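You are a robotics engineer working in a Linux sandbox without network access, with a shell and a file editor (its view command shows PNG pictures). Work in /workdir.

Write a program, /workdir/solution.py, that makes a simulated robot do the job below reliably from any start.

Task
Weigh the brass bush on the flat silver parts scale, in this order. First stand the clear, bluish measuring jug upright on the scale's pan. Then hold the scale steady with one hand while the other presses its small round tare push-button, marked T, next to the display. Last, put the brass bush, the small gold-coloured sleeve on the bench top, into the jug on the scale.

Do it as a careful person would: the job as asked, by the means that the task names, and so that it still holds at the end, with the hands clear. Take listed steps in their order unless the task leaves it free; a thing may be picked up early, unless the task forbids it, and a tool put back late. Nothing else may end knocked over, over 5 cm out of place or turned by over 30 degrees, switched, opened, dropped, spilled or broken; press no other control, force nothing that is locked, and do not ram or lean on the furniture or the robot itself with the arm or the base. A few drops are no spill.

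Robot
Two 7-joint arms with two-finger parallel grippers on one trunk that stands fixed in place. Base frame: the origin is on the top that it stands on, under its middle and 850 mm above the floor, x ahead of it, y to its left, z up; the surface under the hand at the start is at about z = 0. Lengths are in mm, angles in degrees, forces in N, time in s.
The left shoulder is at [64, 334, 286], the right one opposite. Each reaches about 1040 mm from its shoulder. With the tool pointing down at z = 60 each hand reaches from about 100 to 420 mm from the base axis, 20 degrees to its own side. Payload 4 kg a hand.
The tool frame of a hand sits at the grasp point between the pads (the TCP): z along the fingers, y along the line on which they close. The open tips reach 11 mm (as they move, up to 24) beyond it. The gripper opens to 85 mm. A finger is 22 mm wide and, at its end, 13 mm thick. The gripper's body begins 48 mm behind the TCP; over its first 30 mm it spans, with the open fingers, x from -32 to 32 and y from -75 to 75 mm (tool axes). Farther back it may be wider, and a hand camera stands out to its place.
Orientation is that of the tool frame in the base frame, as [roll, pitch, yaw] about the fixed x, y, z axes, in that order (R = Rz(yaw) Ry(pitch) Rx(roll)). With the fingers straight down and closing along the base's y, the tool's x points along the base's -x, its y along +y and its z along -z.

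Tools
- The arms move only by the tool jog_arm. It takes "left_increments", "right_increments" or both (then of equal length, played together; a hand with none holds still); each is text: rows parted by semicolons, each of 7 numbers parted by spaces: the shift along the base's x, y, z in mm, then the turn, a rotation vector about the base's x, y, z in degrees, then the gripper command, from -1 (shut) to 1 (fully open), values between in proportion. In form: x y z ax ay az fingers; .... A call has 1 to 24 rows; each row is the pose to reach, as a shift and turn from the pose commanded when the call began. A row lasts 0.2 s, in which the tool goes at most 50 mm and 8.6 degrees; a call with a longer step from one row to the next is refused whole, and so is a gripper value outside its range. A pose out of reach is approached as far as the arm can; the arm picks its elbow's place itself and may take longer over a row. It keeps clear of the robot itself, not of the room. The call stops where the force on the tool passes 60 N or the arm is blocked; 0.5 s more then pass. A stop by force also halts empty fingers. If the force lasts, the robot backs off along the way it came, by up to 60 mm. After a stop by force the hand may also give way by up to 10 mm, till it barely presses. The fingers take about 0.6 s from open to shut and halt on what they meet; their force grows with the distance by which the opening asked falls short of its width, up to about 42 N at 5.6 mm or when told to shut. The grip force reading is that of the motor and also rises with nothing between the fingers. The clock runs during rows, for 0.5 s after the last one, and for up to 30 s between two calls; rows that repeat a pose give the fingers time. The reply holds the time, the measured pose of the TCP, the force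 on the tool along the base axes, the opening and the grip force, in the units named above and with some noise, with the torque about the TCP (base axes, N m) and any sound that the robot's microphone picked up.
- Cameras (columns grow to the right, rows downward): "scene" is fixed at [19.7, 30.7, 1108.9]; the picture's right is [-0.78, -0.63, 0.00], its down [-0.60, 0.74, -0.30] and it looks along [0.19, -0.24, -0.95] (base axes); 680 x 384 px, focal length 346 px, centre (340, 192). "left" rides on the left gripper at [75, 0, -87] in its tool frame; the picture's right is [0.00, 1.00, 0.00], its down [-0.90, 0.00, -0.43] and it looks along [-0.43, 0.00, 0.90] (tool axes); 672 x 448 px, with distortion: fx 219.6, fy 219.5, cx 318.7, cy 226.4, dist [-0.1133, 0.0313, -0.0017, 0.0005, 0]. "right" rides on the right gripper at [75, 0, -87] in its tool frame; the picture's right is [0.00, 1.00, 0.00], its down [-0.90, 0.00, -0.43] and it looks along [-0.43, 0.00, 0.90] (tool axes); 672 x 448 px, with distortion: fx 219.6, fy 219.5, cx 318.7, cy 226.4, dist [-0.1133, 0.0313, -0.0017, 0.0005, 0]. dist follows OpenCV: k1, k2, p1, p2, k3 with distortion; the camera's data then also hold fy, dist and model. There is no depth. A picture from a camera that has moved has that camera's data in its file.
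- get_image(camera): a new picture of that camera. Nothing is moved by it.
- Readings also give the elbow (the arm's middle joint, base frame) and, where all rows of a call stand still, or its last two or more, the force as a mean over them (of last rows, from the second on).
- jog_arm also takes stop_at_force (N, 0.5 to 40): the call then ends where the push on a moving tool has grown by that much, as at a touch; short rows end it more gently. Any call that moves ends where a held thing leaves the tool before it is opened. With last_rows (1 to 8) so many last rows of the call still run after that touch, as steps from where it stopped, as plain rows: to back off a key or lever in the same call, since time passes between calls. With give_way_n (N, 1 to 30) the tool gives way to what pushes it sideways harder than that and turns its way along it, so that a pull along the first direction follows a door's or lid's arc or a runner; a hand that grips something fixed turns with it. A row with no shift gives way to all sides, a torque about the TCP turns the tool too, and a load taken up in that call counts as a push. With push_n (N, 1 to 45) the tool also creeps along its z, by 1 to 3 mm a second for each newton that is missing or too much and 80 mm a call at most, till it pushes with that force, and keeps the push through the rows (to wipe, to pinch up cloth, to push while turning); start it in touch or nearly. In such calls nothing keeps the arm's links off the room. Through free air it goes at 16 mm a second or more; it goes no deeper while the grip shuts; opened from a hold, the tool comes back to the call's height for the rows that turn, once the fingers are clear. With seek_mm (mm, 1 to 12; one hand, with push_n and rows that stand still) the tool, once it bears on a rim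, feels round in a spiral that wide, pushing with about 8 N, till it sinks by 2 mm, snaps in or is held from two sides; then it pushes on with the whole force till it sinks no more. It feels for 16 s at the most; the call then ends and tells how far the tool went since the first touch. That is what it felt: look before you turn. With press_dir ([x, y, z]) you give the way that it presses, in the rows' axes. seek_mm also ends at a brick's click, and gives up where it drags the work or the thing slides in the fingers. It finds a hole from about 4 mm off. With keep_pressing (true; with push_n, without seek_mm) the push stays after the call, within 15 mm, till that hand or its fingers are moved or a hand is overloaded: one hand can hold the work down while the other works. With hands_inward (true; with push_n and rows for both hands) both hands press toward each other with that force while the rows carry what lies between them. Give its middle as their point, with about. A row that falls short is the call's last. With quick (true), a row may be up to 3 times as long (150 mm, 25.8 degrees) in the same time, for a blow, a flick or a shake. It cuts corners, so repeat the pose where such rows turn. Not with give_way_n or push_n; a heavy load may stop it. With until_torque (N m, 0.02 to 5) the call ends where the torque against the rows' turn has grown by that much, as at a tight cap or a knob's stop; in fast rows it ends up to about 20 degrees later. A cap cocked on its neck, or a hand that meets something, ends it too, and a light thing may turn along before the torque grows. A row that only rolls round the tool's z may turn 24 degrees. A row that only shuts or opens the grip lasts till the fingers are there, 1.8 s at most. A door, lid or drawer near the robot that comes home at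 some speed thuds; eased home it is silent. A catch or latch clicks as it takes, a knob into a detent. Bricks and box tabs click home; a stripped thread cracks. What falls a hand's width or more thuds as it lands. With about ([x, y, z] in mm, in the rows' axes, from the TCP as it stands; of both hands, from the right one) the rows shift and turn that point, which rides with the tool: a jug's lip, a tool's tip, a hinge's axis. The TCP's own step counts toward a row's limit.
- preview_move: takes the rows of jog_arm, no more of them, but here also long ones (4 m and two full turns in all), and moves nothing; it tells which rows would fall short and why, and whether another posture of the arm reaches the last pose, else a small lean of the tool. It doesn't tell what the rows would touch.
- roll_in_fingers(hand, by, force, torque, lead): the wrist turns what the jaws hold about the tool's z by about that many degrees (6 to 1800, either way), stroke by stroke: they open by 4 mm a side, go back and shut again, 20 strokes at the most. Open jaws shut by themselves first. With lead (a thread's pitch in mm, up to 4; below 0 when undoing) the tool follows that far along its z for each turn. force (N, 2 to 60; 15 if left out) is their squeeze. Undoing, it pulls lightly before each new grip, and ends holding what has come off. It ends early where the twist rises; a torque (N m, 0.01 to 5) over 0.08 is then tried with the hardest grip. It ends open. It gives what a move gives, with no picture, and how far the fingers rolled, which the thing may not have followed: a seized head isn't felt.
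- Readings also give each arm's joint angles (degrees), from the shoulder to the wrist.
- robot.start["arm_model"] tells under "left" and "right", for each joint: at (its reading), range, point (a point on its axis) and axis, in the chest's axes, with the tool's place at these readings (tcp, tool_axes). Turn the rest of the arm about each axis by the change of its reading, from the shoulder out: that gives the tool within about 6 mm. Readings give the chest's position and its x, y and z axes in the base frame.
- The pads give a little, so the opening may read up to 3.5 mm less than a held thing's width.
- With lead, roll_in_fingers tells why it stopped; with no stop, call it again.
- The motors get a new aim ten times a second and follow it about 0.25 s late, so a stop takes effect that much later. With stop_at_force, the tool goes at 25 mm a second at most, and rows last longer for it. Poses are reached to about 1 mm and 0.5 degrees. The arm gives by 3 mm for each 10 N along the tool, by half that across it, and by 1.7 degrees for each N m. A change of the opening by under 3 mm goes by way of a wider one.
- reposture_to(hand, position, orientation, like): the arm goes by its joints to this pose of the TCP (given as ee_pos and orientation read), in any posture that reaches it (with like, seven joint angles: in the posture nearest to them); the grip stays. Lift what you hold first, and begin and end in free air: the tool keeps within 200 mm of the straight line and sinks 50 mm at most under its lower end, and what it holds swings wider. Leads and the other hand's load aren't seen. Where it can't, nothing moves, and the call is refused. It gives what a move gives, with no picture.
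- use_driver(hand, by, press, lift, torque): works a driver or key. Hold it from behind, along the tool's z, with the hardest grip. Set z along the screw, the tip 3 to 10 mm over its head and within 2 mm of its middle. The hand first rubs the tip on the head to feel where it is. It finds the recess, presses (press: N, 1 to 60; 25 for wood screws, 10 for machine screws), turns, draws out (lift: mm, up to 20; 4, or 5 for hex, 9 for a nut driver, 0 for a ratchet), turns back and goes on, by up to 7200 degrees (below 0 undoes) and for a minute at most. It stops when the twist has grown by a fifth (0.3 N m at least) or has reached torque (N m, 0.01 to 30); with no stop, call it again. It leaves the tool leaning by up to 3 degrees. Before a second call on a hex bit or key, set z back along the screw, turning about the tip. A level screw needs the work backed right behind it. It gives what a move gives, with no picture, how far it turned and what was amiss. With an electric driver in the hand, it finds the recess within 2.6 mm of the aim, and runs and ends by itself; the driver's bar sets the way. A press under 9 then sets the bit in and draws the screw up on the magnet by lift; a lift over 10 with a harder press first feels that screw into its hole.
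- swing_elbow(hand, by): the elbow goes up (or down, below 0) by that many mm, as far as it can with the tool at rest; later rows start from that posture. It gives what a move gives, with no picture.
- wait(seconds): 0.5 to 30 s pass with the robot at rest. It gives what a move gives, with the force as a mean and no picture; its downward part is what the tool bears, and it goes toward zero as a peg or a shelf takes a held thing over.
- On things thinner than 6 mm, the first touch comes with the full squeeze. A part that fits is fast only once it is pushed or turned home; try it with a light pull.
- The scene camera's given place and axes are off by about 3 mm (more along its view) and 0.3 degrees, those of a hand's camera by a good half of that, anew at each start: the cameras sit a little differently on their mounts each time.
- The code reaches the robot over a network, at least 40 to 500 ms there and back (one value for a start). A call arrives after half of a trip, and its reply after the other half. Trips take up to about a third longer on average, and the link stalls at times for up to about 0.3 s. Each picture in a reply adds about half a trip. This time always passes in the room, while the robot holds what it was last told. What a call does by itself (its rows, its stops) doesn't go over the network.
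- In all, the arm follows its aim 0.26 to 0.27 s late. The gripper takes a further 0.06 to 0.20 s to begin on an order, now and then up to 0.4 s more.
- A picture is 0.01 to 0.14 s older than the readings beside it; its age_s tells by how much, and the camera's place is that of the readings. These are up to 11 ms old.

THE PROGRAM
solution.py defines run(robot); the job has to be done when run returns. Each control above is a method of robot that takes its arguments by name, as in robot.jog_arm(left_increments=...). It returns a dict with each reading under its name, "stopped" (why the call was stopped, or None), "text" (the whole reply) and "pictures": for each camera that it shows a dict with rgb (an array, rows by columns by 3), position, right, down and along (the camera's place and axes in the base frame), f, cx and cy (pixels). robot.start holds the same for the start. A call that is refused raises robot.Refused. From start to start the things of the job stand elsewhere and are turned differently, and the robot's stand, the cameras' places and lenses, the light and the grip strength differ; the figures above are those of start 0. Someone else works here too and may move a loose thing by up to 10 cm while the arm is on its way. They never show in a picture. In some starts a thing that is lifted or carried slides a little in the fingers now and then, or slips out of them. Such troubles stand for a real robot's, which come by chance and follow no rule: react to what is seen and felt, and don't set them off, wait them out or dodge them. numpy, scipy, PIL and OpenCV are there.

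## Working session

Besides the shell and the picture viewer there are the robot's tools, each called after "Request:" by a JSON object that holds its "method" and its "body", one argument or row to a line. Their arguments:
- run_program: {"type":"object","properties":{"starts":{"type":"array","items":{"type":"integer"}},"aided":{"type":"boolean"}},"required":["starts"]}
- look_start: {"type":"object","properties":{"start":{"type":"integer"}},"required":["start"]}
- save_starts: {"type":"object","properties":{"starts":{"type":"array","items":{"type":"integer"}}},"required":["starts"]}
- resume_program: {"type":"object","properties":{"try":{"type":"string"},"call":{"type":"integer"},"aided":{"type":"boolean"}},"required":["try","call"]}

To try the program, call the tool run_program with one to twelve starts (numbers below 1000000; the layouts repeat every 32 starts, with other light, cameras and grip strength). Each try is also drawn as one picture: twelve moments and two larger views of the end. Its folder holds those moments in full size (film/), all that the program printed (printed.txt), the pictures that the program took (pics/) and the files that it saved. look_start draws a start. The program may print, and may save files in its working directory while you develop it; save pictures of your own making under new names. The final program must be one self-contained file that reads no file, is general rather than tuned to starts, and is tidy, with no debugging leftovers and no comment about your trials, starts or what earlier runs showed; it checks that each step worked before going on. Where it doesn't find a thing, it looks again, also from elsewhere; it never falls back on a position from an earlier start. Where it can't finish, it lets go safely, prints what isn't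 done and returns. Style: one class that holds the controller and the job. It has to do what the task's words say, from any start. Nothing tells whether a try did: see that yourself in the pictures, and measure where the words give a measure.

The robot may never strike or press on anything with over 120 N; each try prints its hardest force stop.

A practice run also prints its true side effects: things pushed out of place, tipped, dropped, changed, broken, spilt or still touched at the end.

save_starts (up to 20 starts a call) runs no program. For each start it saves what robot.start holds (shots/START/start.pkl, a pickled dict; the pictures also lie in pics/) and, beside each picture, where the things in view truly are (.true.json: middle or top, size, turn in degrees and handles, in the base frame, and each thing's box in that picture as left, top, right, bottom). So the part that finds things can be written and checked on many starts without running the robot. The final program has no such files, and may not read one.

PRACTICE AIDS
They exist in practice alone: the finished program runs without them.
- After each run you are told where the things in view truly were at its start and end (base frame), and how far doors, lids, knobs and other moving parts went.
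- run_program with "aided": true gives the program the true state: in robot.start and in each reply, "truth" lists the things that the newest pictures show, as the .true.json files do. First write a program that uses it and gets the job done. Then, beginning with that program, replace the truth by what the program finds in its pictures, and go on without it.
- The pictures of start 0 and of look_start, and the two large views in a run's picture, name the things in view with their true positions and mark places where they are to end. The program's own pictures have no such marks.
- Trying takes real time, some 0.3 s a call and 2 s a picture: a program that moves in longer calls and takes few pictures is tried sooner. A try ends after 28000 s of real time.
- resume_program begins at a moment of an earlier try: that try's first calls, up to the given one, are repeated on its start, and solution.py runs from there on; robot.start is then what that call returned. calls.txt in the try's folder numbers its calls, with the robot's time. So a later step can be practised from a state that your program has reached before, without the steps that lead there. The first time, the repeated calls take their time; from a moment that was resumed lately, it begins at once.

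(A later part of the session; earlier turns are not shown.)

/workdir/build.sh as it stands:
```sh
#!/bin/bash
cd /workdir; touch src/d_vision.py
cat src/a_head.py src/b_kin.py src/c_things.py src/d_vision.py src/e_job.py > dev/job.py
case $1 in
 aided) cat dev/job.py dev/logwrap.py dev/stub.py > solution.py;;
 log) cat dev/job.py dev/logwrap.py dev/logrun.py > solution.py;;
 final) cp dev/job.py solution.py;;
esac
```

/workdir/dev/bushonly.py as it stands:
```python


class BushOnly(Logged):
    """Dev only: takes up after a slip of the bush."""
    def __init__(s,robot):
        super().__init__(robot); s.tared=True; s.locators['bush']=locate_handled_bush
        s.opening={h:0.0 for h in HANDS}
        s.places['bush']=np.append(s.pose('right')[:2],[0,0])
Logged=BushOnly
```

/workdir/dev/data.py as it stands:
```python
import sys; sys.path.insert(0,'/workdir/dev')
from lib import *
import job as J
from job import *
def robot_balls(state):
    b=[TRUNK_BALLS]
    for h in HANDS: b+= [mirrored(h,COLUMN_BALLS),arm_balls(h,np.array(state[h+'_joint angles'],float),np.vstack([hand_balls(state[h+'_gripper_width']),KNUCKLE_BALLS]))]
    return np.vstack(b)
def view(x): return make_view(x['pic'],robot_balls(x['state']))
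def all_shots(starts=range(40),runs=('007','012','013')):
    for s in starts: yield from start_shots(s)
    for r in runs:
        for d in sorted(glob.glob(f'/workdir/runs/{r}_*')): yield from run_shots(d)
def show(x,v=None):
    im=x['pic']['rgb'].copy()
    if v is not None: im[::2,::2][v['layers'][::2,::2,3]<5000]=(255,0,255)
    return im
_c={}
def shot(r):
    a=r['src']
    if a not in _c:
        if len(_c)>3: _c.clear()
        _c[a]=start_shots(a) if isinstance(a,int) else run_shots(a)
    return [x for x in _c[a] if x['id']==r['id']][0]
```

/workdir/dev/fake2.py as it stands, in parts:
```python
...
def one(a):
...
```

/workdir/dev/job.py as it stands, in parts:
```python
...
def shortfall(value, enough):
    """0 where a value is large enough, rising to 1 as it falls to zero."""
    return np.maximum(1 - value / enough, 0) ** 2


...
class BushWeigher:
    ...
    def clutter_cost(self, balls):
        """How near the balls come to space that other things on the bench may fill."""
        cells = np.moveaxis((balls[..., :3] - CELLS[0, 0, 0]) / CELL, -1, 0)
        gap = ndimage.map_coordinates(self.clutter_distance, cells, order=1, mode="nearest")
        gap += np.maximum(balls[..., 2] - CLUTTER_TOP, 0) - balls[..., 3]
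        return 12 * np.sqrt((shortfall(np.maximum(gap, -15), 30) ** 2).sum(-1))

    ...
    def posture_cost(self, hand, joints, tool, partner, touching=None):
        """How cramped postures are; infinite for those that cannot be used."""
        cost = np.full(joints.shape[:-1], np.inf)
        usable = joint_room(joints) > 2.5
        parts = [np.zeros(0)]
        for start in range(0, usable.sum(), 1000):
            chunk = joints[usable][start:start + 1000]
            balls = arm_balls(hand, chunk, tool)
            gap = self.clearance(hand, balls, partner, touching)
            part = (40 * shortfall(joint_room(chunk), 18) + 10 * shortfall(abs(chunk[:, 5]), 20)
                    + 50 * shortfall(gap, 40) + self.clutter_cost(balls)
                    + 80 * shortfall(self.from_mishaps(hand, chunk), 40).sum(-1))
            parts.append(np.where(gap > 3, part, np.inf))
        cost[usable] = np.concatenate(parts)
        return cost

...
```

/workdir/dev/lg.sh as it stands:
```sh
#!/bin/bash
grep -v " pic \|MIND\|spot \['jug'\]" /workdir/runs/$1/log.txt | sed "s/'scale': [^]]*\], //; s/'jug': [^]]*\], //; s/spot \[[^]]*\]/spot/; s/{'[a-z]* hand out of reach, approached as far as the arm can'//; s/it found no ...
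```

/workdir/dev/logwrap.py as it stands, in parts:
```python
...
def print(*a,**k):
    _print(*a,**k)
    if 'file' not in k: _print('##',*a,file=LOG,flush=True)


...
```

```bash
cd /workdir/dev; cat fake2.py | head -70; cut -c1-170 o1 | tail -40; echo; cut -c1-170 o2 | tail -40
```

```text
"""planner test: true clearance to clutter, optional person moves"""
from fake import *
import clut
from multiprocessing import Pool
mode=sys.argv[1]; N=int(sys.argv[2]) if len(sys.argv)>2 else 0
def moved(s,P,rng):
    for _ in range(200):
        Q={k:v.copy() for k,v in P.items()}; n=rng.choice(list(Q)); Q[n]+=[*(rng.uniform(50,100)*J.heading(rng.uniform(0,360))),rng.uniform(-10,10)]
        x,y=J.combinations(np.linspace(-85,85,6),np.linspace(-110,110,7))
        B={'scale':np.c_[J.on_thing(Q['scale'],np.c_[x,y,0*x+9]),0*x+3],'jug':J.placed(J.JUG_BALLS,Q['jug'][:3],J.turn(2,Q['jug'][3])),'bush':np.array([[*Q['bush'][:2],16,20]])}
        fixed=np.vstack([J.TRUNK_BALLS,J.COLUMN_BALLS,J.mirrored('right',J.COLUMN_BALLS)]+[B[k] for k in B if k!=n])
        if J.gaps(B[n],fixed).min()>25 and clut.true_gap(s,B[n])[0]>20 and clut.within_thing(clut.F[s],Q[n][:3])[0]>(0 if n=='scale' else -40): return Q,n
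    return P,'-'
class Rec(Off):
    def follow(s,hand,corners):
        path=J.joint_path([s.joints(hand),s.joints(hand),*corners]); s.chk(hand,path,'go'); super().follow(hand,corners)
    def jog(s,hand,rows,**k):
        r=super().jog(hand,rows,**k); s.chk(hand,s.joints(hand)[None],'jog'); return r
    def chk(s,hand,path,tag):
        g=clut.true_gap(s.layout,J.arm_balls(hand,path,s.tool(hand))); s.worst=min(s.worst,(round(g[0]),g[1],tag,s.steps_done,s.load[hand] is not None))
def one(a):
    s,k=a; d=start(s); P=places_of(s); n='-'
    if k: P,n=moved(s,P,np.random.default_rng(s*100+k))
    r=Fake({h:d[h+'_joint angles'] for h in J.HANDS},P); o=Rec(r); o.layout=s; o.worst=(999,); o.views=[view(x) for x in start_shots(s)] if mode=='v' else None
    if k and o.views:
        o.places=places_of(s); o.lost=set(); o.note_clutter(o.views); o.notes=[]
    out=io.StringIO()
    with contextlib.redirect_stdout(out): o.run()
    return s,k,n,o.worst,out.getvalue().replace('\n',' '),o.notes,r.t
if __name__=='__main__':
    R=Pool(2).map(one,[(s,k) for s in range(32) for k in (range(1,N+1) if N else [0])],1)
    print('gaps',sorted(r[3][0] for r in R)[:40],'rear',sum(any('REAR' in n for n in r[5]) for r in R),'of',len(R))
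    for r in R:
        if r[3][0]<20 or r[4]!='Done. ': print(*r[:4],r[4][:170],' | '.join(r[5])[:200])
gaps [-2, 6, 13, 30, 31, 38, 43, 51, 56, 57, 57, 60, 64, 67, 68, 87, 88, 89, 91, 99, 104, 106, 118, 123, 136, 145, 157, 170, 181, 183, 189, 211] rear 9 of 32
5 0 - (13, 'rubber stamp', 'jog', 2, False) Done.  jug:l -0,51,35 | c3 | put:l -0,27,34 | hold:r -34,34,30 | press:l 55,20,30 | bush:r -12,57,19 | c12 | put:r 0,49,112
16 0 - (38, 'orange blank', 'jog', 2, True) Setback: the arms have no free way. Done.  jug:r -0,20,120 | c7 | put:r -0,25,73 | REAR:r -24,52,26 | press:l 44,26,31 | bush:
23 0 - (6, 'rubber stamp', 'jog', 1, False) Done.  jug:l -0,44,10 | c23 | put:l 0,19,108 | REAR:r -24,49,31 | press:l -15,47,26 | bush:r -24,53,28 | c9 | put:r 0,29,112
24 0 - (43, 'steel parts dish', 'go', 0, True) Setback: the arms have no free way. Done.  jug:l -0,50,56 | c16 | put:l 0,20,93 | hold:l 55,13,19 | press:r -24,54,26 | bus
31 0 - (-2, 'red plug gauge', 'go', 2, True) Done.  jug:r -0,51,81 | c0 | put:r -0,19,56 | hold:r -24,23,40 | press:l 44,31,48 | bush:r -24,19,42 | c52 | put:r -10,16,111

gaps [-2, 6, 6, 6, 10, 22, 25, 28, 29, 29, 30, 31, 31, 38, 38, 42, 46, 47, 48, 54, 55, 56, 57, 57, 57, 64, 67, 68, 72, 79, 87, 87, 88, 88, 89, 89, 91, 95, 96, 99] rear 16
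7 2 scale (6, 'rubber stamp', 'jog', 1, False) Done.  jug:l 0,56,75 | c0 | put:l 0,31,144 | REAR:r -24,48,33 | press:l -15,35,35 | bush:r -0,48,45 | c10 | put:r 0,27,112
15 2 scale (10, 'red plug gauge', 'jog', 2, False) Done.  jug:r -0,27,138 | c25 | put:r 0,38,122 | hold:r 44,18,30 | press:l -24,38,40 | bush:l -0,23,61 | c15 | put:l -0,
16 2 bush (42, 'orange blank', 'go', 2, False) Setback: the arms have no free way. Done.  jug:r -0,20,120 | c7 | put:r -0,25,73 | REAR:r -24,52,26 | press:l 44,26,31 | bu
23 1 jug (6, 'rubber stamp', 'jog', 1, False) Done.  jug:l -0,51,31 | c44 | put:l -0,47,108 | REAR:r -24,49,31 | press:l -15,47,26 | bush:r -24,53,28 | c9 | put:r -0,29,1
23 2 jug (6, 'rubber stamp', 'jog', 1, False) Done.  jug:l 0,48,27 | c43 | put:l -0,47,107 | REAR:r -24,49,31 | press:l -15,47,33 | bush:r -24,53,28 | c9 | put:r 0,29,112
24 1 bush (22, 'orange blank', 'go', 2, True) Setback: the arms have no free way. Done.  jug:l -0,50,56 | c16 | put:l 0,20,93 | hold:l 55,13,19 | press:r -24,54,26 | bush
31 2 jug (-2, 'red plug gauge', 'go', 2, True) Done.  jug:r -0,44,32 | c2 | put:r -0,19,56 | hold:r -24,23,40 | press:l 44,31,48 | bush:r -24,19,42 | c52 | put:r -10,16,1
```

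```bash
cd /workdir/dev; export OMP_NUM_THREADS=1 OPENBLAS_NUM_THREADS=1; head -12 fake.py; cat > cmp5.py <<'E'
import sys,importlib
sys.modules['job']=importlib.import_module(sys.argv[1]); L=[int(a) for a in sys.argv[2:]]; sys.argv=['x','v','0']
import fake2
for s in L:
    r=fake2.one((s,0)); print(*r[:4],r[4][:100],' | '.join(r[5])[:220],flush=True)
E
python3 cmp5.py final_c 16 24 31 5 23 > o1 2>&1 & python3 cmp5.py job 16 24 31 > o2 2>&1; wait; cat o1; echo; cat o2
```

```text
"""Offline kinematic stand-in for the robot, to test the planner."""
import sys,time,io,contextlib; sys.path.insert(0,'/workdir/dev')
from lib import *
import job as J
from data import view
from scipy.spatial.transform import Rotation
class Refused(Exception): pass
class Fake:
    Refused=Refused
    def __init__(s,q,places):
        s.q={h:np.array(q[h],float) for h in J.HANDS}; s.w={h:85. for h in J.HANDS}; s.P={k:v.copy() for k,v in places.items()}; s.held={}; s.F={h:0 for h in J.HANDS}; s.t=0; s.log=[]; s.start=s.reply()
    def reply(s,stopped=None,**kw):
16 0 - (41, 'orange blank', 'jog', 2, False) Setback: the arms have no free way. Done.  jug:r -0,20,120 | c7 | put:r -0,25,73 | REAR:r -24,52,26 | press:l 44,26,31 | bush:r -12,63,27 | c31 | put:r -0,19,105
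24 0 - (43, 'steel parts dish', 'go', 0, True) Setback: the arms have no free way. Done.  jug:l -0,50,59 | c16 | put:l 0,20,93 | hold:l 55,13,19 | press:r -24,54,26 | bush:r -24,31,42 | c8 | put:r 0,46,112
31 0 - (0, 'red plug gauge', 'go', 2, True) Done.  jug:r -0,51,83 | c0 | put:r -0,19,56 | hold:r -24,23,40 | press:l 44,31,48 | bush:r -24,18,42 | c52 | put:r -10,16,111
5 0 - (26, 'rubber stamp', 'jog', 2, False) Done.  jug:l -0,51,35 | c3 | put:l -0,27,34 | hold:r -34,34,30 | press:l 55,20,30 | bush:r -12,63,16 | c14 | put:r 0,49,112
23 0 - (6, 'rubber stamp', 'jog', 1, False) Done.  jug:l -0,44,14 | c21 | put:l 0,19,108 | REAR:r -24,49,31 | press:l -15,47,26 | bush:r -12,62,25 | c9 | put:r -0,29,112

16 0 - (38, 'orange blank', 'jog', 2, True) Setback: the arms have no free way. Done.  jug:r -0,20,120 | c7 | put:r -0,25,73 | REAR:r -24,52,26 | press:l 44,26,31 | bush:r -12,63,25 | c34 | put:r -0,19,103
24 0 - (43, 'steel parts dish', 'go', 0, True) Setback: the arms have no free way. Done.  jug:l -0,50,56 | c16 | put:l 0,20,93 | hold:l 55,13,19 | press:r -24,54,26 | bush:r -12,20,59 | c9 | put:r -0,46,112
31 0 - (-2, 'red plug gauge', 'go', 2, True) Done.  jug:r -0,51,81 | c0 | put:r -0,19,56 | hold:r -24,23,40 | press:l 44,31,48 | bush:r -24,19,42 | c52 | put:r -10,16,111
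```

```bash
cd /workdir && ./build.sh log && cat dev/bushonly.py >> solution.py && python3 -c "import ast;ast.parse(open('solution.py').read())"
```

```text
(no output)
```

Request:
{"method": "resume_program", "body": {
  "try": "048_start3082",
  "call": 89,
  "aided": true
}}

```text
start 3082: the program ran to its end; ended at 415 s after 124 calls; force stops 0; side effects: none; picture: runs/056_start3082/film.png
truly, at the start (base frame, mm): measuring jug middle [244.0, -67.0, 73.0], turned -134.0 degrees; parts scale pan top [267.0, 135.0, 18.0], turned -90.0 degrees; parts scale middle [249.0, 135.0, 9.0], turned -90.0 degrees; parts scale tare button middle [163.0, 80.0, 19.0], slid to -0.0 (shut 0.0, open 2.0); brass bush middle [102.0, 239.0, 16.0], turned -175.0 degrees; jug top [254.0, -56.0, 4.0], turned -134.0 degrees; spray degreaser trigger middle [657.0, 114.0, 225.0], turned to -0.0 degrees (shut 0.0, open 20.0); spray degreaser middle [670.0, 80.0, 135.0], turned -70.0 degrees; rubber stamp middle [530.0, 100.0, 39.0], turned -90.0 degrees; steel parts dish middle [460.0, -120.0, 21.0], turned -90.0 degrees; nut middle [615.0, -92.0, 18.0], turned -121.0 degrees; wing nut middle [634.0, -68.0, 24.0], turned -157.0 degrees; orange blank middle [330.0, 560.0, 69.0], turned 30.0 degrees; red plug gauge middle [540.0, 440.0, 64.0], turned -90.0 degrees; washer middle [622.0, -123.0, 15.0], turned 128.0 degrees; bolt middle [648.0, -98.0, 23.0], turned 90.0 degrees
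truly, at the end (base frame, mm): measuring jug middle [273.0, 125.0, 91.0], turned -63.0 degrees; parts scale pan top [267.0, 135.0, 18.0], turned -90.0 degrees; parts scale middle [249.0, 135.0, 9.0], turned -90.0 degrees; parts scale tare button middle [163.0, 80.0, 19.0], slid to -0.0 (shut 0.0, open 2.0); brass bush middle [122.0, 299.0, 18.0], turned -152.0 degrees; jug top [266.0, 138.0, 22.0], turned -63.0 degrees; orange blank middle [330.0, 560.0, 69.0], turned 30.0 degrees; lid middle [670.0, -470.0, 210.0], turned -90.0 degrees; microfibre cloth middle [342.0, -542.0, 3.0]; green plug gauge middle [520.0, 540.0, 64.0], turned -90.0 degrees; sponge middle [535.0, -480.0, 16.0]; inspection card middle [430.0, 300.0, 1.0], turned -90.0 degrees; aluminium slug middle [550.0, -600.0, 30.0], turned -90.0 degrees; water bottle middle [670.0, -470.0, 107.0], turned -90.0 degrees
truly, parts that move: parts scale tare button slides from 0 (shut) to 2 (open) mm: -0 at the start, -0 to -0 on the way, -0 at the end; spray degreaser trigger turns from 0 (shut) to 20 (open) degrees: -0 at the start, -0 to -0 on the way, -0 at the end
lookout right scale+jug+bush
Setback: the right hand fell short of its aim.
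Setback: a move was refused: it found no way there; nothing moved.
Setback: a move was refused: it found no way there; nothing moved.
Setback: a move was refused: it found no way there; nothing moved.
Setback: a move was refused: it found no way there; nothing moved.
Setback: a move was refused: it found no way there; nothing moved.
Setback: a move was refused: it found no way there; nothing moved.
Setback: a move was refused: it found no way there; nothing moved.
Setback: a move was refused: it found no way there; nothing moved.
Setback: a move was refused: it found no way there; nothing moved.
Not done: putting the bush into the jug.
```

```bash
cd /workdir && dev/lg.sh 056_start3082 | cut -c1-230 | head -120
```

```text
   spot ['scene', 'left', 'right'] False {'bush': [123, 293, 0, 0]} lost ['jug']
4 t180 rep l [346 462 397] q [-17 0 8 90 0 90 -22] dq=8 F [0 1 0] w 0.0  
5 t182 rep r [135 217 329] q [46 31 -61 81 37 66 149] dq=0 F [0 0 0] w 0.0  
6 t184 rep r [297 8 322] q [36 12 -31 93 17 72 130] dq=3 F [-1 -1 0] w 0.0  
7 t186 rep r [303 -233 333] q [21 -7 0 108 0 78 114] dq=0 F [1 0 0] w 0.0  
## lookout right scale+jug+bush
10 t191 jog r [303 -233 333] q [22 -6 0 108 0 78 114] F [0 0 -1] w 62.2  
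11 t192 rep l [346 462 397] q [-17 0 8 90 0 90 -22] dq=8 F [0 0 0] w 0.0  
12 t198 rep r [349 44 364] q [44 22 0 70 -13 89 14] dq=0 F [0 0 1] w 62.2  
13 t204 rep r [183 293 310] q [68 51 3 31 -27 100 -86] dq=1 F [0 -1 0] w 62.2  
17 t210 rep r [127 292 91] q [71 55 -1 64 -26 64 -75] dq=1 F [0 1 0] w 62.2  
   spot ['right'] True {'bush': [123, 296, 0, 0]} lost []
19 t212 jog r [127 294 80] q [72 56 -1 64 -26 64 -75] F [1 0 0] w 62.2  : "row 4 (row 4: the arm would meet the robot's body; short by 6.0 mm and 0.0 degrees)"}
## Setback: the right hand fell short of its aim.
20 t216 jog r [127 293 90] q [100 72 76 66 -87 100 -53] F [0 0 0] w 62.2  
   spot ['scene', 'left', 'right'] True {'bush': [123, 296, 0, 0]} lost []
24 t225 rep l [346 462 397] q [-17 0 8 90 0 90 -22] dq=8 F [0 1 0] w 0.0  
25 t227 rep r [241 254 310] q [93 57 85 40 -64 112 -65] dq=5 F [0 -1 0] w 62.2  
26 t229 rep r [228 273 331] q [84 51 61 34 -57 108 -73] dq=2 F [1 0 0] w 62.2  
27 t230 rep r [164 277 311] q [82 48 40 42 -52 104 -74] dq=3 F [0 0 0] w 62.2  
31 reposture_to REFUSED  {'hand': 'right', 'position': [126.8, 295.0, 90.9], 'orientation': [180.0, 24.0, -15.0], 'like': [89.9, 59.7, 41.0, 64.5, -59.7, 79.5, -59.0]}
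## Setback: a move was refused: .
   spot ['scene', 'left', 'right'] True {'bush': [123, 297, 0, 0]} lost []
35 t242 rep l [346 462 397] q [-17 0 8 90 0 90 -22] dq=8 F [0 0 0] w 0.0  
36 t244 rep r [158 284 346] q [69 45 -4 36 -19 98 -83] dq=1 F [0 0 0] w 62.2  
37 t247 rep r [182 296 311] q [59 56 -43 28 11 100 -98] dq=1 F [0 0 0] w 62.2  
41 reposture_to REFUSED  {'hand': 'right', 'position': [126.9, 296.0, 90.9], 'orientation': [180.0, 24.0, -14.9], 'like': [55.8, 61.8, -40.1, 62.0, 12.0, 62.3, -97.7]}
## Setback: a move was refused: .
   spot ['scene', 'left', 'right'] True {'bush': [123, 298, 0, 0]} lost []
45 t261 rep l [346 462 397] q [-17 0 8 90 0 90 -22] dq=8 F [0 0 0] w 0.0  
46 t263 rep r [532 300 510] q [42 40 -32 34 26 60 -68] dq=0 F [-1 -1 0] w 62.2  
47 t266 rep r [686 80 856] q [26 24 -20 41 39 21 -37] dq=0 F [1 0 1] w 62.2  
48 t269 rep r [528 -108 1104] q [10 8 -8 47 54 -19 -8] dq=1 F [1 0 0] w 62.2  
49 t273 rep r [426 297 734] q [50 27 21 48 94 -60 50] dq=1 F [-1 -1 0] w 62.2  
50 t277 rep r [171 253 311] q [91 46 50 48 135 -101 107] dq=3 F [-1 0 0] w 62.2  
52 reposture_to REFUSED  {'hand': 'right', 'position': [128.5, 296.0, 91.0], 'orientation': [180.0, 36.0, -14.9], 'like': [83.9, 62.9, 39.8, 63.5, 110.6, -86.3, 127.5]}
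## Setback: a move was refused: .
   spot ['scene', 'left', 'right'] True {'bush': [123, 297, 0, 0]} lost []
56 t287 rep l [346 462 397] q [-17 0 8 90 0 90 -22] dq=8 F [0 0 1] w 0.0  
57 t290 rep r [293 210 928] q [68 14 40 30 112 -63 100] dq=0 F [0 0 0] w 62.2  
58 t293 rep r [-59 -407 1298] q [46 -18 28 14 92 -22 94] dq=2 F [0 0 0] w 62.2  
59 t296 rep r [403 -156 1219] q [48 7 14 19 50 20 93] dq=5 F [0 0 1] w 62.2  
60 t299 rep r [547 259 668] q [55 33 8 24 0 61 97] dq=1 F [-1 -1 0] w 62.2  
61 t302 rep r [172 312 311] q [59 58 -4 30 -44 101 98] dq=4 F [0 -1 -1] w 62.2  
65 reposture_to REFUSED  {'hand': 'right', 'position': [129.7, 294.6, 90.9], 'orientation': [-179.9, -48.0, 164.9], 'like': [62.5, 63.3, 0.0, 60.8, -48.4, 75.8, 123.6]}
## Setback: a move was refused: .
   spot ['scene', 'left', 'right'] True {'bush': [121, 297, 0, 0]} lost []
69 t312 rep l [346 462 397] q [-17 0 8 90 0 90 -22] dq=8 F [1 0 0] w 0.0  
73 reposture_to REFUSED  {'hand': 'right', 'position': [128.3, 294.8, 90.9], 'orientation': [180.0, -47.9, 165.0], 'like': [47.6, 69.1, -37.8, 60.0, -13.4, 65.3, 105.6]}
## Setback: a move was refused: .
   spot ['scene', 'left', 'right'] True {'bush': [122, 297, 0, 0]} lost []
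77 t321 rep l [346 462 397] q [-17 0 8 90 0 90 -22] dq=8 F [0 -1 0] w 0.0  
78 t323 rep r [147 276 352] q [72 44 23 46 -53 101 107] dq=5 F [0 -1 0] w 62.2  
79 t325 rep r [161 222 311] q [88 42 49 60 -52 101 115] dq=6 F [0 0 0] w 62.2  
80 t327 rep r [161 277 256] q [79 52 40 53 -62 100 116] dq=6 F [0 -1 -1] w 62.2  
84 reposture_to REFUSED  {'hand': 'right', 'position': [128.6, 294.9, 90.9], 'orientation': [-179.9, -47.9, 164.9], 'like': [78.6, 67.2, 38.4, 61.9, -78.0, 93.9, 132.5]}
## Setback: a move was refused: .
   spot ['scene', 'left', 'right'] True {'bush': [121, 296, 0, 0]} lost []
88 t336 rep l [346 462 397] q [-17 0 8 90 0 90 -22] dq=8 F [-1 0 1] w 0.0  
89 t338 rep r [161 222 311] q [86 40 42 60 -48 98 113] dq=5 F [0 0 0] w 62.2  
90 t341 rep r [574 94 530] q [80 22 50 66 -4 49 72] dq=3 F [0 0 0] w 62.2  
91 t345 rep r [665 -157 861] q [76 4 65 74 26 0 43] dq=8 F [0 -1 0] w 62.2  
92 t348 rep r [403 306 730] q [81 22 55 67 78 -50 -9] dq=4 F [0 0 1] w 62.2  
93 t352 rep r [161 221 311] q [90 43 54 60 125 -103 -64] dq=0 F [0 0 0] w 62.2  
94 t353 rep r [161 276 256] q [81 53 46 53 113 -103 -63] dq=0 F [1 0 1] w 62.2  
98 reposture_to REFUSED  {'hand': 'right', 'position': [128.2, 294.4, 91.0], 'orientation': [-179.9, -47.9, 165.0], 'like': [78.7, 67.1, 38.4, 62.0, 101.9, -93.9, -47.4]}
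## Setback: a move was refused: .
   spot ['scene', 'left', 'right'] True {'bush': [121, 296, 0, 0]} lost []
102 t364 jog l [346 462 397] q [-17 0 8 90 0 90 -22] F [0 0 1] w 62.0  
103 t366 rep r [162 221 311] q [90 43 53 60 126 -102 -64] dq=0 F [0 0 0] w 62.2  
104 t369 rep r [521 283 510] q [61 32 40 68 95 -54 -63] dq=0 F [1 0 0] w 62.2  
105 t373 rep r [807 -141 640] q [32 21 25 75 62 -6 -62] dq=1 F [0 0 0] w 62.2  
106 t376 rep r [649 -526 499] q [6 11 15 83 31 42 -63] dq=2 F [0 0 0] w 62.2  
107 t379 rep r [345 -461 397] q [-9 0 16 90 0 90 -63] dq=16 F [1 0 0] w 62.2  
108 t384 rep l [302 246 375] q [2 0 -10 95 -6 96 60] dq=2 F [0 0 0] w 62.0  
109 t390 rep l [153 214 311] q [1 17 -35 109 -8 101 157] dq=2 F [0 -1 0] w 62.0  
113 reposture_to REFUSED  {'hand': 'left', 'position': [128.3, 294.4, 91.0], 'orientation': [-179.9, -47.9, 164.9], 'like': [1.3, 42.4, -22.5, 132.9, 9.1, 55.6, 161.4]}
## Setback: a move was refused: .
   spot ['scene', 'left', 'right'] False {'bush': [122, 298, 0, 0]} lost []
117 t401 rep l [345 462 397] q [-29 0 -4 90 0 90 150] dq=4 F [-1 0 -1] w 62.0  
118 t404 rep r [489 -126 386] q [37 23 22 64 -10 95 -73] dq=2 F [0 0 1] w 62.2  
119 t407 rep r [216 262 311] q [85 46 30 38 -21 99 -81] dq=1 F [0 0 1] w 62.2  
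121 reposture_to REFUSED  {'hand': 'right', 'position': [126.1, 296.6, 90.9], 'orientation': [180.0, 24.0, -14.9], 'like': [80.4, 56.0, 17.9, 63.5, -41.6, 70.2, -67.2]}
## Setback: a move was refused: .
122 t412 rep r [495 -135 381] q [30 23 16 64 -11 94 -81] dq=1 F [0 -1 0] w 62.2  
123 t415 rep r [345 -462 398] q [-15 0 10 90 0 90 -81] dq=10 F [1 -1 0] w 62.2  
## Not done: putting the bush into the jug.
```

```bash
cd /workdir && python3 - <<'E'
p='src/e_job.py'; s=open(p).read()
s=s.replace('''                    + 50 * shortfall(gap, 40) + self.clutter_cost(balls)
''','''                    + 50 * shortfall(gap, 40) + 250 * shortfall(gap, 13) + self.clutter_cost(balls)
''')
open(p,'w').write(s)
E
./build.sh log && cat dev/bushonly.py >> solution.py && awk 'length>102' dev/job.py
```

```text
(no output)
```

Request:
{"method": "resume_program", "body": {
  "try": "048_start3082",
  "call": 89,
  "aided": true
}}

```text
start 3082: the program ran to its end; ended at 422 s after 135 calls; force stops 0; side effects: none; picture: runs/057_start3082/film.png
truly, at the start (base frame, mm): measuring jug middle [244.0, -67.0, 73.0], turned -134.0 degrees; parts scale pan top [267.0, 135.0, 18.0], turned -90.0 degrees; parts scale middle [249.0, 135.0, 9.0], turned -90.0 degrees; parts scale tare button middle [163.0, 80.0, 19.0], slid to -0.0 (shut 0.0, open 2.0); brass bush middle [102.0, 239.0, 16.0], turned -175.0 degrees; jug top [254.0, -56.0, 4.0], turned -134.0 degrees; spray degreaser trigger middle [657.0, 114.0, 225.0], turned to -0.0 degrees (shut 0.0, open 20.0); spray degreaser middle [670.0, 80.0, 135.0], turned -70.0 degrees; rubber stamp middle [530.0, 100.0, 39.0], turned -90.0 degrees; steel parts dish middle [460.0, -120.0, 21.0], turned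 -90.0 degrees; nut middle [615.0, -92.0, 18.0], turned -121.0 degrees; wing nut middle [634.0, -68.0, 24.0], turned -157.0 degrees; orange blank middle [330.0, 560.0, 69.0], turned 30.0 degrees; red plug gauge middle [540.0, 440.0, 64.0], turned -90.0 degrees; washer middle [622.0, -123.0, 15.0], turned 128.0 degrees; bolt middle [648.0, -98.0, 23.0], turned 90.0 degrees
truly, at the end (base frame, mm): measuring jug middle [261.0, 122.0, 91.0], turned -62.0 degrees; parts scale pan top [267.0, 135.0, 18.0], turned -90.0 degrees; parts scale middle [249.0, 135.0, 9.0], turned -90.0 degrees; parts scale tare button middle [163.0, 80.0, 19.0], slid to -0.0 (shut 0.0, open 2.0); brass bush middle [233.0, 122.0, 40.0], turned 147.0 degrees; jug top [254.0, 135.0, 22.0], turned -62.0 degrees; orange blank middle [330.0, 560.0, 69.0], turned 30.0 degrees; lid middle [670.0, -470.0, 210.0], turned -90.0 degrees; microfibre cloth middle [342.0, -542.0, 3.0]; green plug gauge middle [520.0, 540.0, 64.0], turned -90.0 degrees; red plug gauge middle [540.0, 440.0, 64.0], turned -90.0 degrees; sponge middle [535.0, -480.0, 16.0]; inspection card middle [430.0, 300.0, 1.0], turned -90.0 degrees; aluminium slug middle [550.0, -600.0, 30.0], turned -90.0 degrees; water bottle middle [670.0, -470.0, 107.0], turned -90.0 degrees
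truly, parts that move: parts scale tare button slides from 0 (shut) to 2 (open) mm: -0 at the start, -0 to -0 on the way, -0 at the end; spray degreaser trigger turns from 0 (shut) to 20 (open) degrees: -0 at the start, -0 to -0 on the way, -0 at the end
lookout right scale+jug+bush
Setback: the bush sits badly between the fingers.
Setback: the bush sits badly between the fingers.
Setback: the bush sits badly between the fingers.
Setback: the bush slipped out of the left hand.
lookout left scale+jug+bush
125 heard thud
Done.
```

```bash
cd /workdir && dev/lg.sh 057_start3082 | cut -c1-200 | head -70
```

```text
   spot ['scene', 'left', 'right'] False {'bush': [102, 278, 0, 0]} lost ['jug']
4 t179 rep l [346 462 397] q [-17 0 8 90 0 90 -22] dq=8 F [0 1 0] w 0.0  
5 t180 rep r [135 217 329] q [46 31 -62 81 37 66 149] dq=0 F [0 0 0] w 0.0  
6 t183 rep r [298 8 322] q [36 12 -31 93 16 72 130] dq=3 F [-1 0 0] w 0.0  
7 t185 rep r [303 -233 333] q [22 -6 0 108 0 79 113] dq=0 F [1 0 0] w 0.0  
## lookout right scale+jug+bush
10 t189 jog r [303 -233 333] q [22 -6 0 108 0 79 114] F [0 0 -1] w 62.2  
11 t191 rep l [346 462 397] q [-17 0 8 90 0 90 -22] dq=8 F [0 0 0] w 0.0  
12 t195 rep r [475 -163 356] q [26 0 -14 111 38 47 45] dq=2 F [-1 0 0] w 62.2  
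13 t199 rep r [422 105 386] q [39 6 -20 114 78 15 -26] dq=2 F [0 0 0] w 62.2  
14 t204 rep r [106 206 311] q [46 12 -31 117 114 -17 -93] dq=1 F [0 0 1] w 62.2  
18 t209 rep r [66 233 212] q [58 28 -19 120 75 -25 -51] dq=3 F [-1 1 0] w 62.2  
19 t212 rep r [107 256 91] q [73 43 -2 122 35 -36 -10] dq=2 F [1 0 -1] w 62.2  
   spot ['right'] True {'bush': [99, 272, 0, 0]} lost []
21 t214 jog r [103 251 68] q [74 46 -1 123 32 -40 -7] F [1 0 -1] w 62.2  
   spot ['right'] True {'bush': [101, 272, 0, 0]} lost []
23 t217 jog r [106 250 31] q [74 52 0 123 30 -45 -4] F [0 0 0] w 62.2  
   spot ['right'] True {'bush': [100, 273, 0, 0]} lost []
25 t220 jog r [106 250 31] q [75 52 0 123 29 -46 -3] F [-1 0 1] w 39.2  
26 t221 jog r [106 250 31] q [75 52 0 123 29 -46 -3] F [0 1 0] w 62.1  
## Setback: the bush sits badly between the fingers.
27 t223 jog r [105 249 93] q [72 42 -3 124 33 -37 -7] F [0 0 0] w 62.1  
   spot ['scene', 'left', 'right'] True {'bush': [100, 274, 0, 0]} lost []
31 t229 rep l [346 462 397] q [-17 0 8 90 0 90 -22] dq=8 F [1 0 0] w 0.0  
32 t233 rep r [106 194 203] q [38 29 -52 118 56 10 -30] dq=1 F [0 0 -1] w 62.1  
33 t235 rep r [106 194 313] q [20 29 -80 107 40 33 -14] dq=2 F [1 0 0] w 62.1  
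34 t237 rep r [79 215 350] q [32 18 -59 101 5 32 11] dq=0 F [1 1 1] w 62.1  
35 t240 rep r [122 209 311] q [51 14 -28 104 -19 30 40] dq=1 F [0 0 0] w 62.1  
39 t244 rep r [130 248 176] q [48 34 -36 113 -14 1 44] dq=1 F [0 0 0] w 62.1  
40 t247 rep r [105 252 91] q [45 53 -43 122 -7 -29 48] dq=3 F [-1 0 0] w 62.1  
   spot ['right'] True {'bush': [100, 273, 0, 0]} lost []
42 t249 jog r [105 252 68] q [45 57 -43 122 -6 -32 50] F [0 0 -1] w 62.1  
   spot ['right'] True {'bush': [101, 272, 0, 0]} lost []
44 t252 jog r [105 249 32] q [46 63 -42 122 -3 -37 51] F [0 0 0] w 62.1  
   spot ['right'] True {'bush': [100, 273, 0, 0]} lost []
46 t254 jog r [105 250 32] q [46 63 -42 122 -3 -37 51] F [0 0 -1] w 39.5  
47 t256 jog r [105 250 32] q [46 63 -42 122 -3 -37 51] F [0 0 0] w 61.9  
## Setback: the bush sits badly between the fingers.
48 t257 jog r [105 250 92] q [45 53 -44 122 -7 -30 48] F [0 0 0] w 61.9  
   spot ['scene', 'left', 'right'] True {'bush': [100, 272, 0, 0]} lost []
52 t263 jog l [346 462 397] q [-17 0 8 90 0 90 -22] F [0 0 0] w 61.6  
53 t266 rep r [125 223 124] q [59 34 -23 113 -15 4 46] dq=3 F [-1 0 0] w 61.9  
54 t269 rep r [123 177 257] q [72 16 -6 104 -15 37 35] dq=3 F [0 0 0] w 61.9  
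55 t270 rep r [123 177 312] q [72 12 -5 97 -13 47 32] dq=4 F [-1 0 1] w 61.9  
56 t273 rep r [419 -117 349] q [26 6 0 94 -7 69 40] dq=3 F [0 0 0] w 61.9  
57 t276 rep r [345 -462 397] q [-8 -1 17 91 0 90 48] dq=17 F [0 0 0] w 61.9  
58 t280 rep l [263 283 356] q [29 3 14 99 2 102 -91] dq=1 F [0 1 0] w 61.6  
59 t283 rep l [212 239 325] q [58 10 21 105 5 102 -126] dq=1 F [0 0 -1] w 61.6  
60 t286 rep l [160 225 311] q [88 16 27 111 8 103 -162] dq=2 F [1 0 0] w 61.6  
64 t291 rep l [104 251 91] q [90 43 23 131 -7 59 -161] dq=0 F [0 1 0] w 61.6  
   spot ['left'] True {'bush': [101, 273, 0, 0]} lost []
66 t293 jog l [105 251 69] q [91 47 25 131 -10 56 -158] F [0 0 0] w 61.6  
   spot ['left'] True {'bush': [101, 273, 0, 0]} lost []
68 t296 jog l [106 252 32] q [90 54 22 130 -13 50 -156] F [1 1 0] w 61.6  
   spot ['left'] True {'bush': [100, 274, 0, 0]} lost []
70 t298 jog l [106 252 31] q [89 54 22 130 -13 50 -156] F [0 0 0] w 39.7  
71 t300 jog l [106 252 31] q [89 54 22 130 -13 50 -156] F [0 0 0] w 61.9  
## Setback: the bush sits badly between the fingers.
72 t301 jog l [106 251 92] q [92 44 27 131 -8 59 -158] F [0 0 0] w 61.9  
   spot ['scene', 'left', 'right'] True {'bush': [102, 273, 0, 0]} lost []
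76 t309 rep r [345 -461 397] q [-8 -1 17 90 0 90 48] dq=17 F [0 0 0] w 61.9  
77 t312 rep l [181 196 312] q [94 12 37 107 7 99 -158] dq=0 F [0 -1 -1] w 61.9  
78 t321 rep l [140 70 413] q [79 -2 5 89 2 98 0] dq=18 F [0 -1 0] w 61.9  
79 t326 rep l [106 116 336] q [53 9 -31 98 4 100 80] dq=0 F [0 1 1] w 61.9  
80 t331 rep l [88 184 311] q [26 20 -68 108 6 101 159] dq=1 F [0 0 0] w 61.9  
84 t335 rep l [106 251 91] q [40 54 -46 129 28 68 143] dq=0 F [-2 0 0] w 61.9  
   spot ['left'] True {'bush': [102, 273, 0, 0]} lost []
86 t338 jog l [107 252 68] q [42 57 -44 129 31 66 142] F [0 0 1] w 61.9  
   spot ['left'] True {'bush': [102, 274, 0, 0]} lost []
88 t340 jog l [106 252 32] q [44 62 -40 128 35 61 139] F [0 0 1] w 61.9  
```

```bash
cd /workdir && dev/lg.sh 057_start3082 | cut -c1-200 | tail -n +71
```

```text
   spot ['left'] True {'bush': [101, 274, 0, 0]} lost []
90 t343 jog l [106 252 32] q [44 62 -40 128 35 61 139] F [0 0 0] w 39.5  
91 t344 jog l [111 230 42] q [44 61 -41 125 33 65 142] F [-1 0 -1] w 39.5  
      truth brass bush [107.0, 249.0, 26.0] -101.0 180
92 t346 jog l [110 230 76] q [43 56 -45 125 29 69 143] F [0 -1 1] w 0.0 STOP stopped in row 3 (left hand): the held thing left the tool; the commanded pose is now the  
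      truth brass bush [109.0, 249.0, 16.0] -104.0 180
## Setback: the bush slipped out of the left hand.
93 t347 jog l [110 230 92] q [42 54 -46 125 27 71 144] F [0 -1 0] w 0.0  
   spot ['scene', 'left', 'right'] False {'bush': [106, 252, 0, 0]} lost ['bush']
97 t354 rep r [345 -461 397] q [-8 -1 17 90 0 90 48] dq=17 F [0 0 0] w 61.9  
98 t355 rep l [110 230 147] q [38 46 -52 124 21 79 147] dq=0 F [-1 1 0] w 0.0  
99 t357 rep l [89 173 313] q [28 22 -68 106 7 102 156] dq=1 F [0 1 0] w 0.0  
100 t360 rep l [108 199 318] q [30 -7 -31 114 -4 93 153] dq=0 F [0 0 0] w 0.0  
101 t362 rep l [181 252 333] q [33 -24 1 119 0 85 147] dq=1 F [0 -1 -1] w 0.0  
## lookout left scale+jug+bush
   spot ['left', 'scene'] True {'bush': [108, 250, 0, 0]} lost []
104 t366 rep l [287 315 374] q [7 -12 2 104 0 87 147] dq=2 F [0 0 0] w 0.0  
105 t369 rep l [345 462 397] q [-13 0 12 90 0 90 147] dq=11 F [-1 0 0] w 0.0  
106 t372 rep r [430 -112 338] q [23 10 -16 91 12 70 105] dq=2 F [0 0 -1] w 61.9  
107 t376 rep r [65 203 311] q [55 21 -48 92 24 50 161] dq=1 F [0 0 0] w 61.9  
108 t377 rep r [90 204 256] q [53 24 -45 99 28 42 160] dq=2 F [0 0 0] w 61.9  
110 t380 rep r [108 246 91] q [67 41 -26 103 44 20 147] dq=3 F [-2 0 0] w 61.9  
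   spot ['right'] True {'bush': [109, 253, 0, 0]} lost []
112 t382 jog r [109 249 68] q [70 43 -22 104 47 16 144] F [1 -1 0] w 61.9  
   spot ['right'] True {'bush': [109, 253, 0, 0]} lost []
114 t385 jog r [110 248 32] q [73 46 -16 104 50 10 140] F [0 0 -1] w 61.9  
   spot ['right'] True {'bush': [108, 247, 0, 0]} lost []
116 t387 jog r [110 248 32] q [73 46 -16 104 50 10 140] F [0 0 -1] w 39.7  
117 t388 jog r [110 243 41] q [72 45 -17 105 50 11 141] F [0 0 -2] w 39.7  
      truth brass bush [110.0, 245.0, 25.0] -104.0 180
118 t390 jog r [112 243 78] q [68 42 -23 104 44 17 147] F [-1 0 -1] w 39.7  
      truth brass bush [112.0, 245.0, 62.0] -104.0 180
119 t394 rep r [124 202 264] q [58 25 -38 92 24 50 155] dq=2 F [0 -1 -1] w 39.1  
      truth brass bush [124.0, 202.0, 246.0] -112.0 176
120 t395 rep r [160 151 263] q [65 21 -22 92 16 59 146] dq=2 F [0 0 -2] w 39.1  
      truth brass bush [158.0, 148.0, 246.0] -132.0 168
121 t397 rep r [265 142 263] q [64 30 -4 74 2 76 139] dq=3 F [1 -1 -2] w 39.1  
      truth brass bush [259.0, 138.0, 247.0] -165.0 156
123 t399 jog r [264 139 255] q [64 30 -4 76 2 74 139] F [-1 0 0] w 39.1  
      truth brass bush [258.0, 136.0, 239.0] -164.0 156
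124 t404 jog r [265 140 151] q [64 36 -4 86 2 58 138] F [0 0 0] w 39.1  
      truth brass bush [259.0, 137.0, 135.0] -165.0 156
125 t405 jog r [265 140 151] q [64 36 -4 86 3 58 139] F [-1 0 0] w 43.7  {'heard': 'thud'}
      truth measuring jug [261.0, 122.0, 91.0] -62.0 0
      truth brass bush [233.0, 122.0, 40.0] 147.0 100
## 125 heard thud
126 t406 jog r [265 140 151] q [64 36 -4 86 3 58 139] F [0 0 0] w 9.1  
127 t408 jog r [265 140 263] q [64 30 -4 75 2 76 139] F [0 0 0] w 9.1  
   spot ['scene', 'left', 'right'] True {'bush': [232, 123, 18, 0]} lost []
131 t415 rep l [346 462 397] q [-13 0 12 90 0 90 147] dq=11 F [0 0 1] w 0.0  
132 t416 rep r [266 140 318] q [65 28 -3 67 1 85 140] dq=1 F [0 -1 0] w 9.1  
133 t419 rep r [450 -182 370] q [22 14 1 78 0 88 140] dq=2 F [1 0 1] w 9.1  
134 t422 rep r [345 -461 397] q [-12 0 13 90 0 90 140] dq=13 F [-1 0 0] w 9.1  
## Done.
```

```bash
cd /workdir && ./build.sh final && rm -rf src_v6pre && cp -r src src_v6 && cp solution.py dev/final_d.py && md5sum solution.py && python3 -m pyflakes solution.py 2>&1 | head
```

```text
0c220631b83f9d50118be4816ef6e0ab  solution.py
python3.13: No module named pyflakes
```

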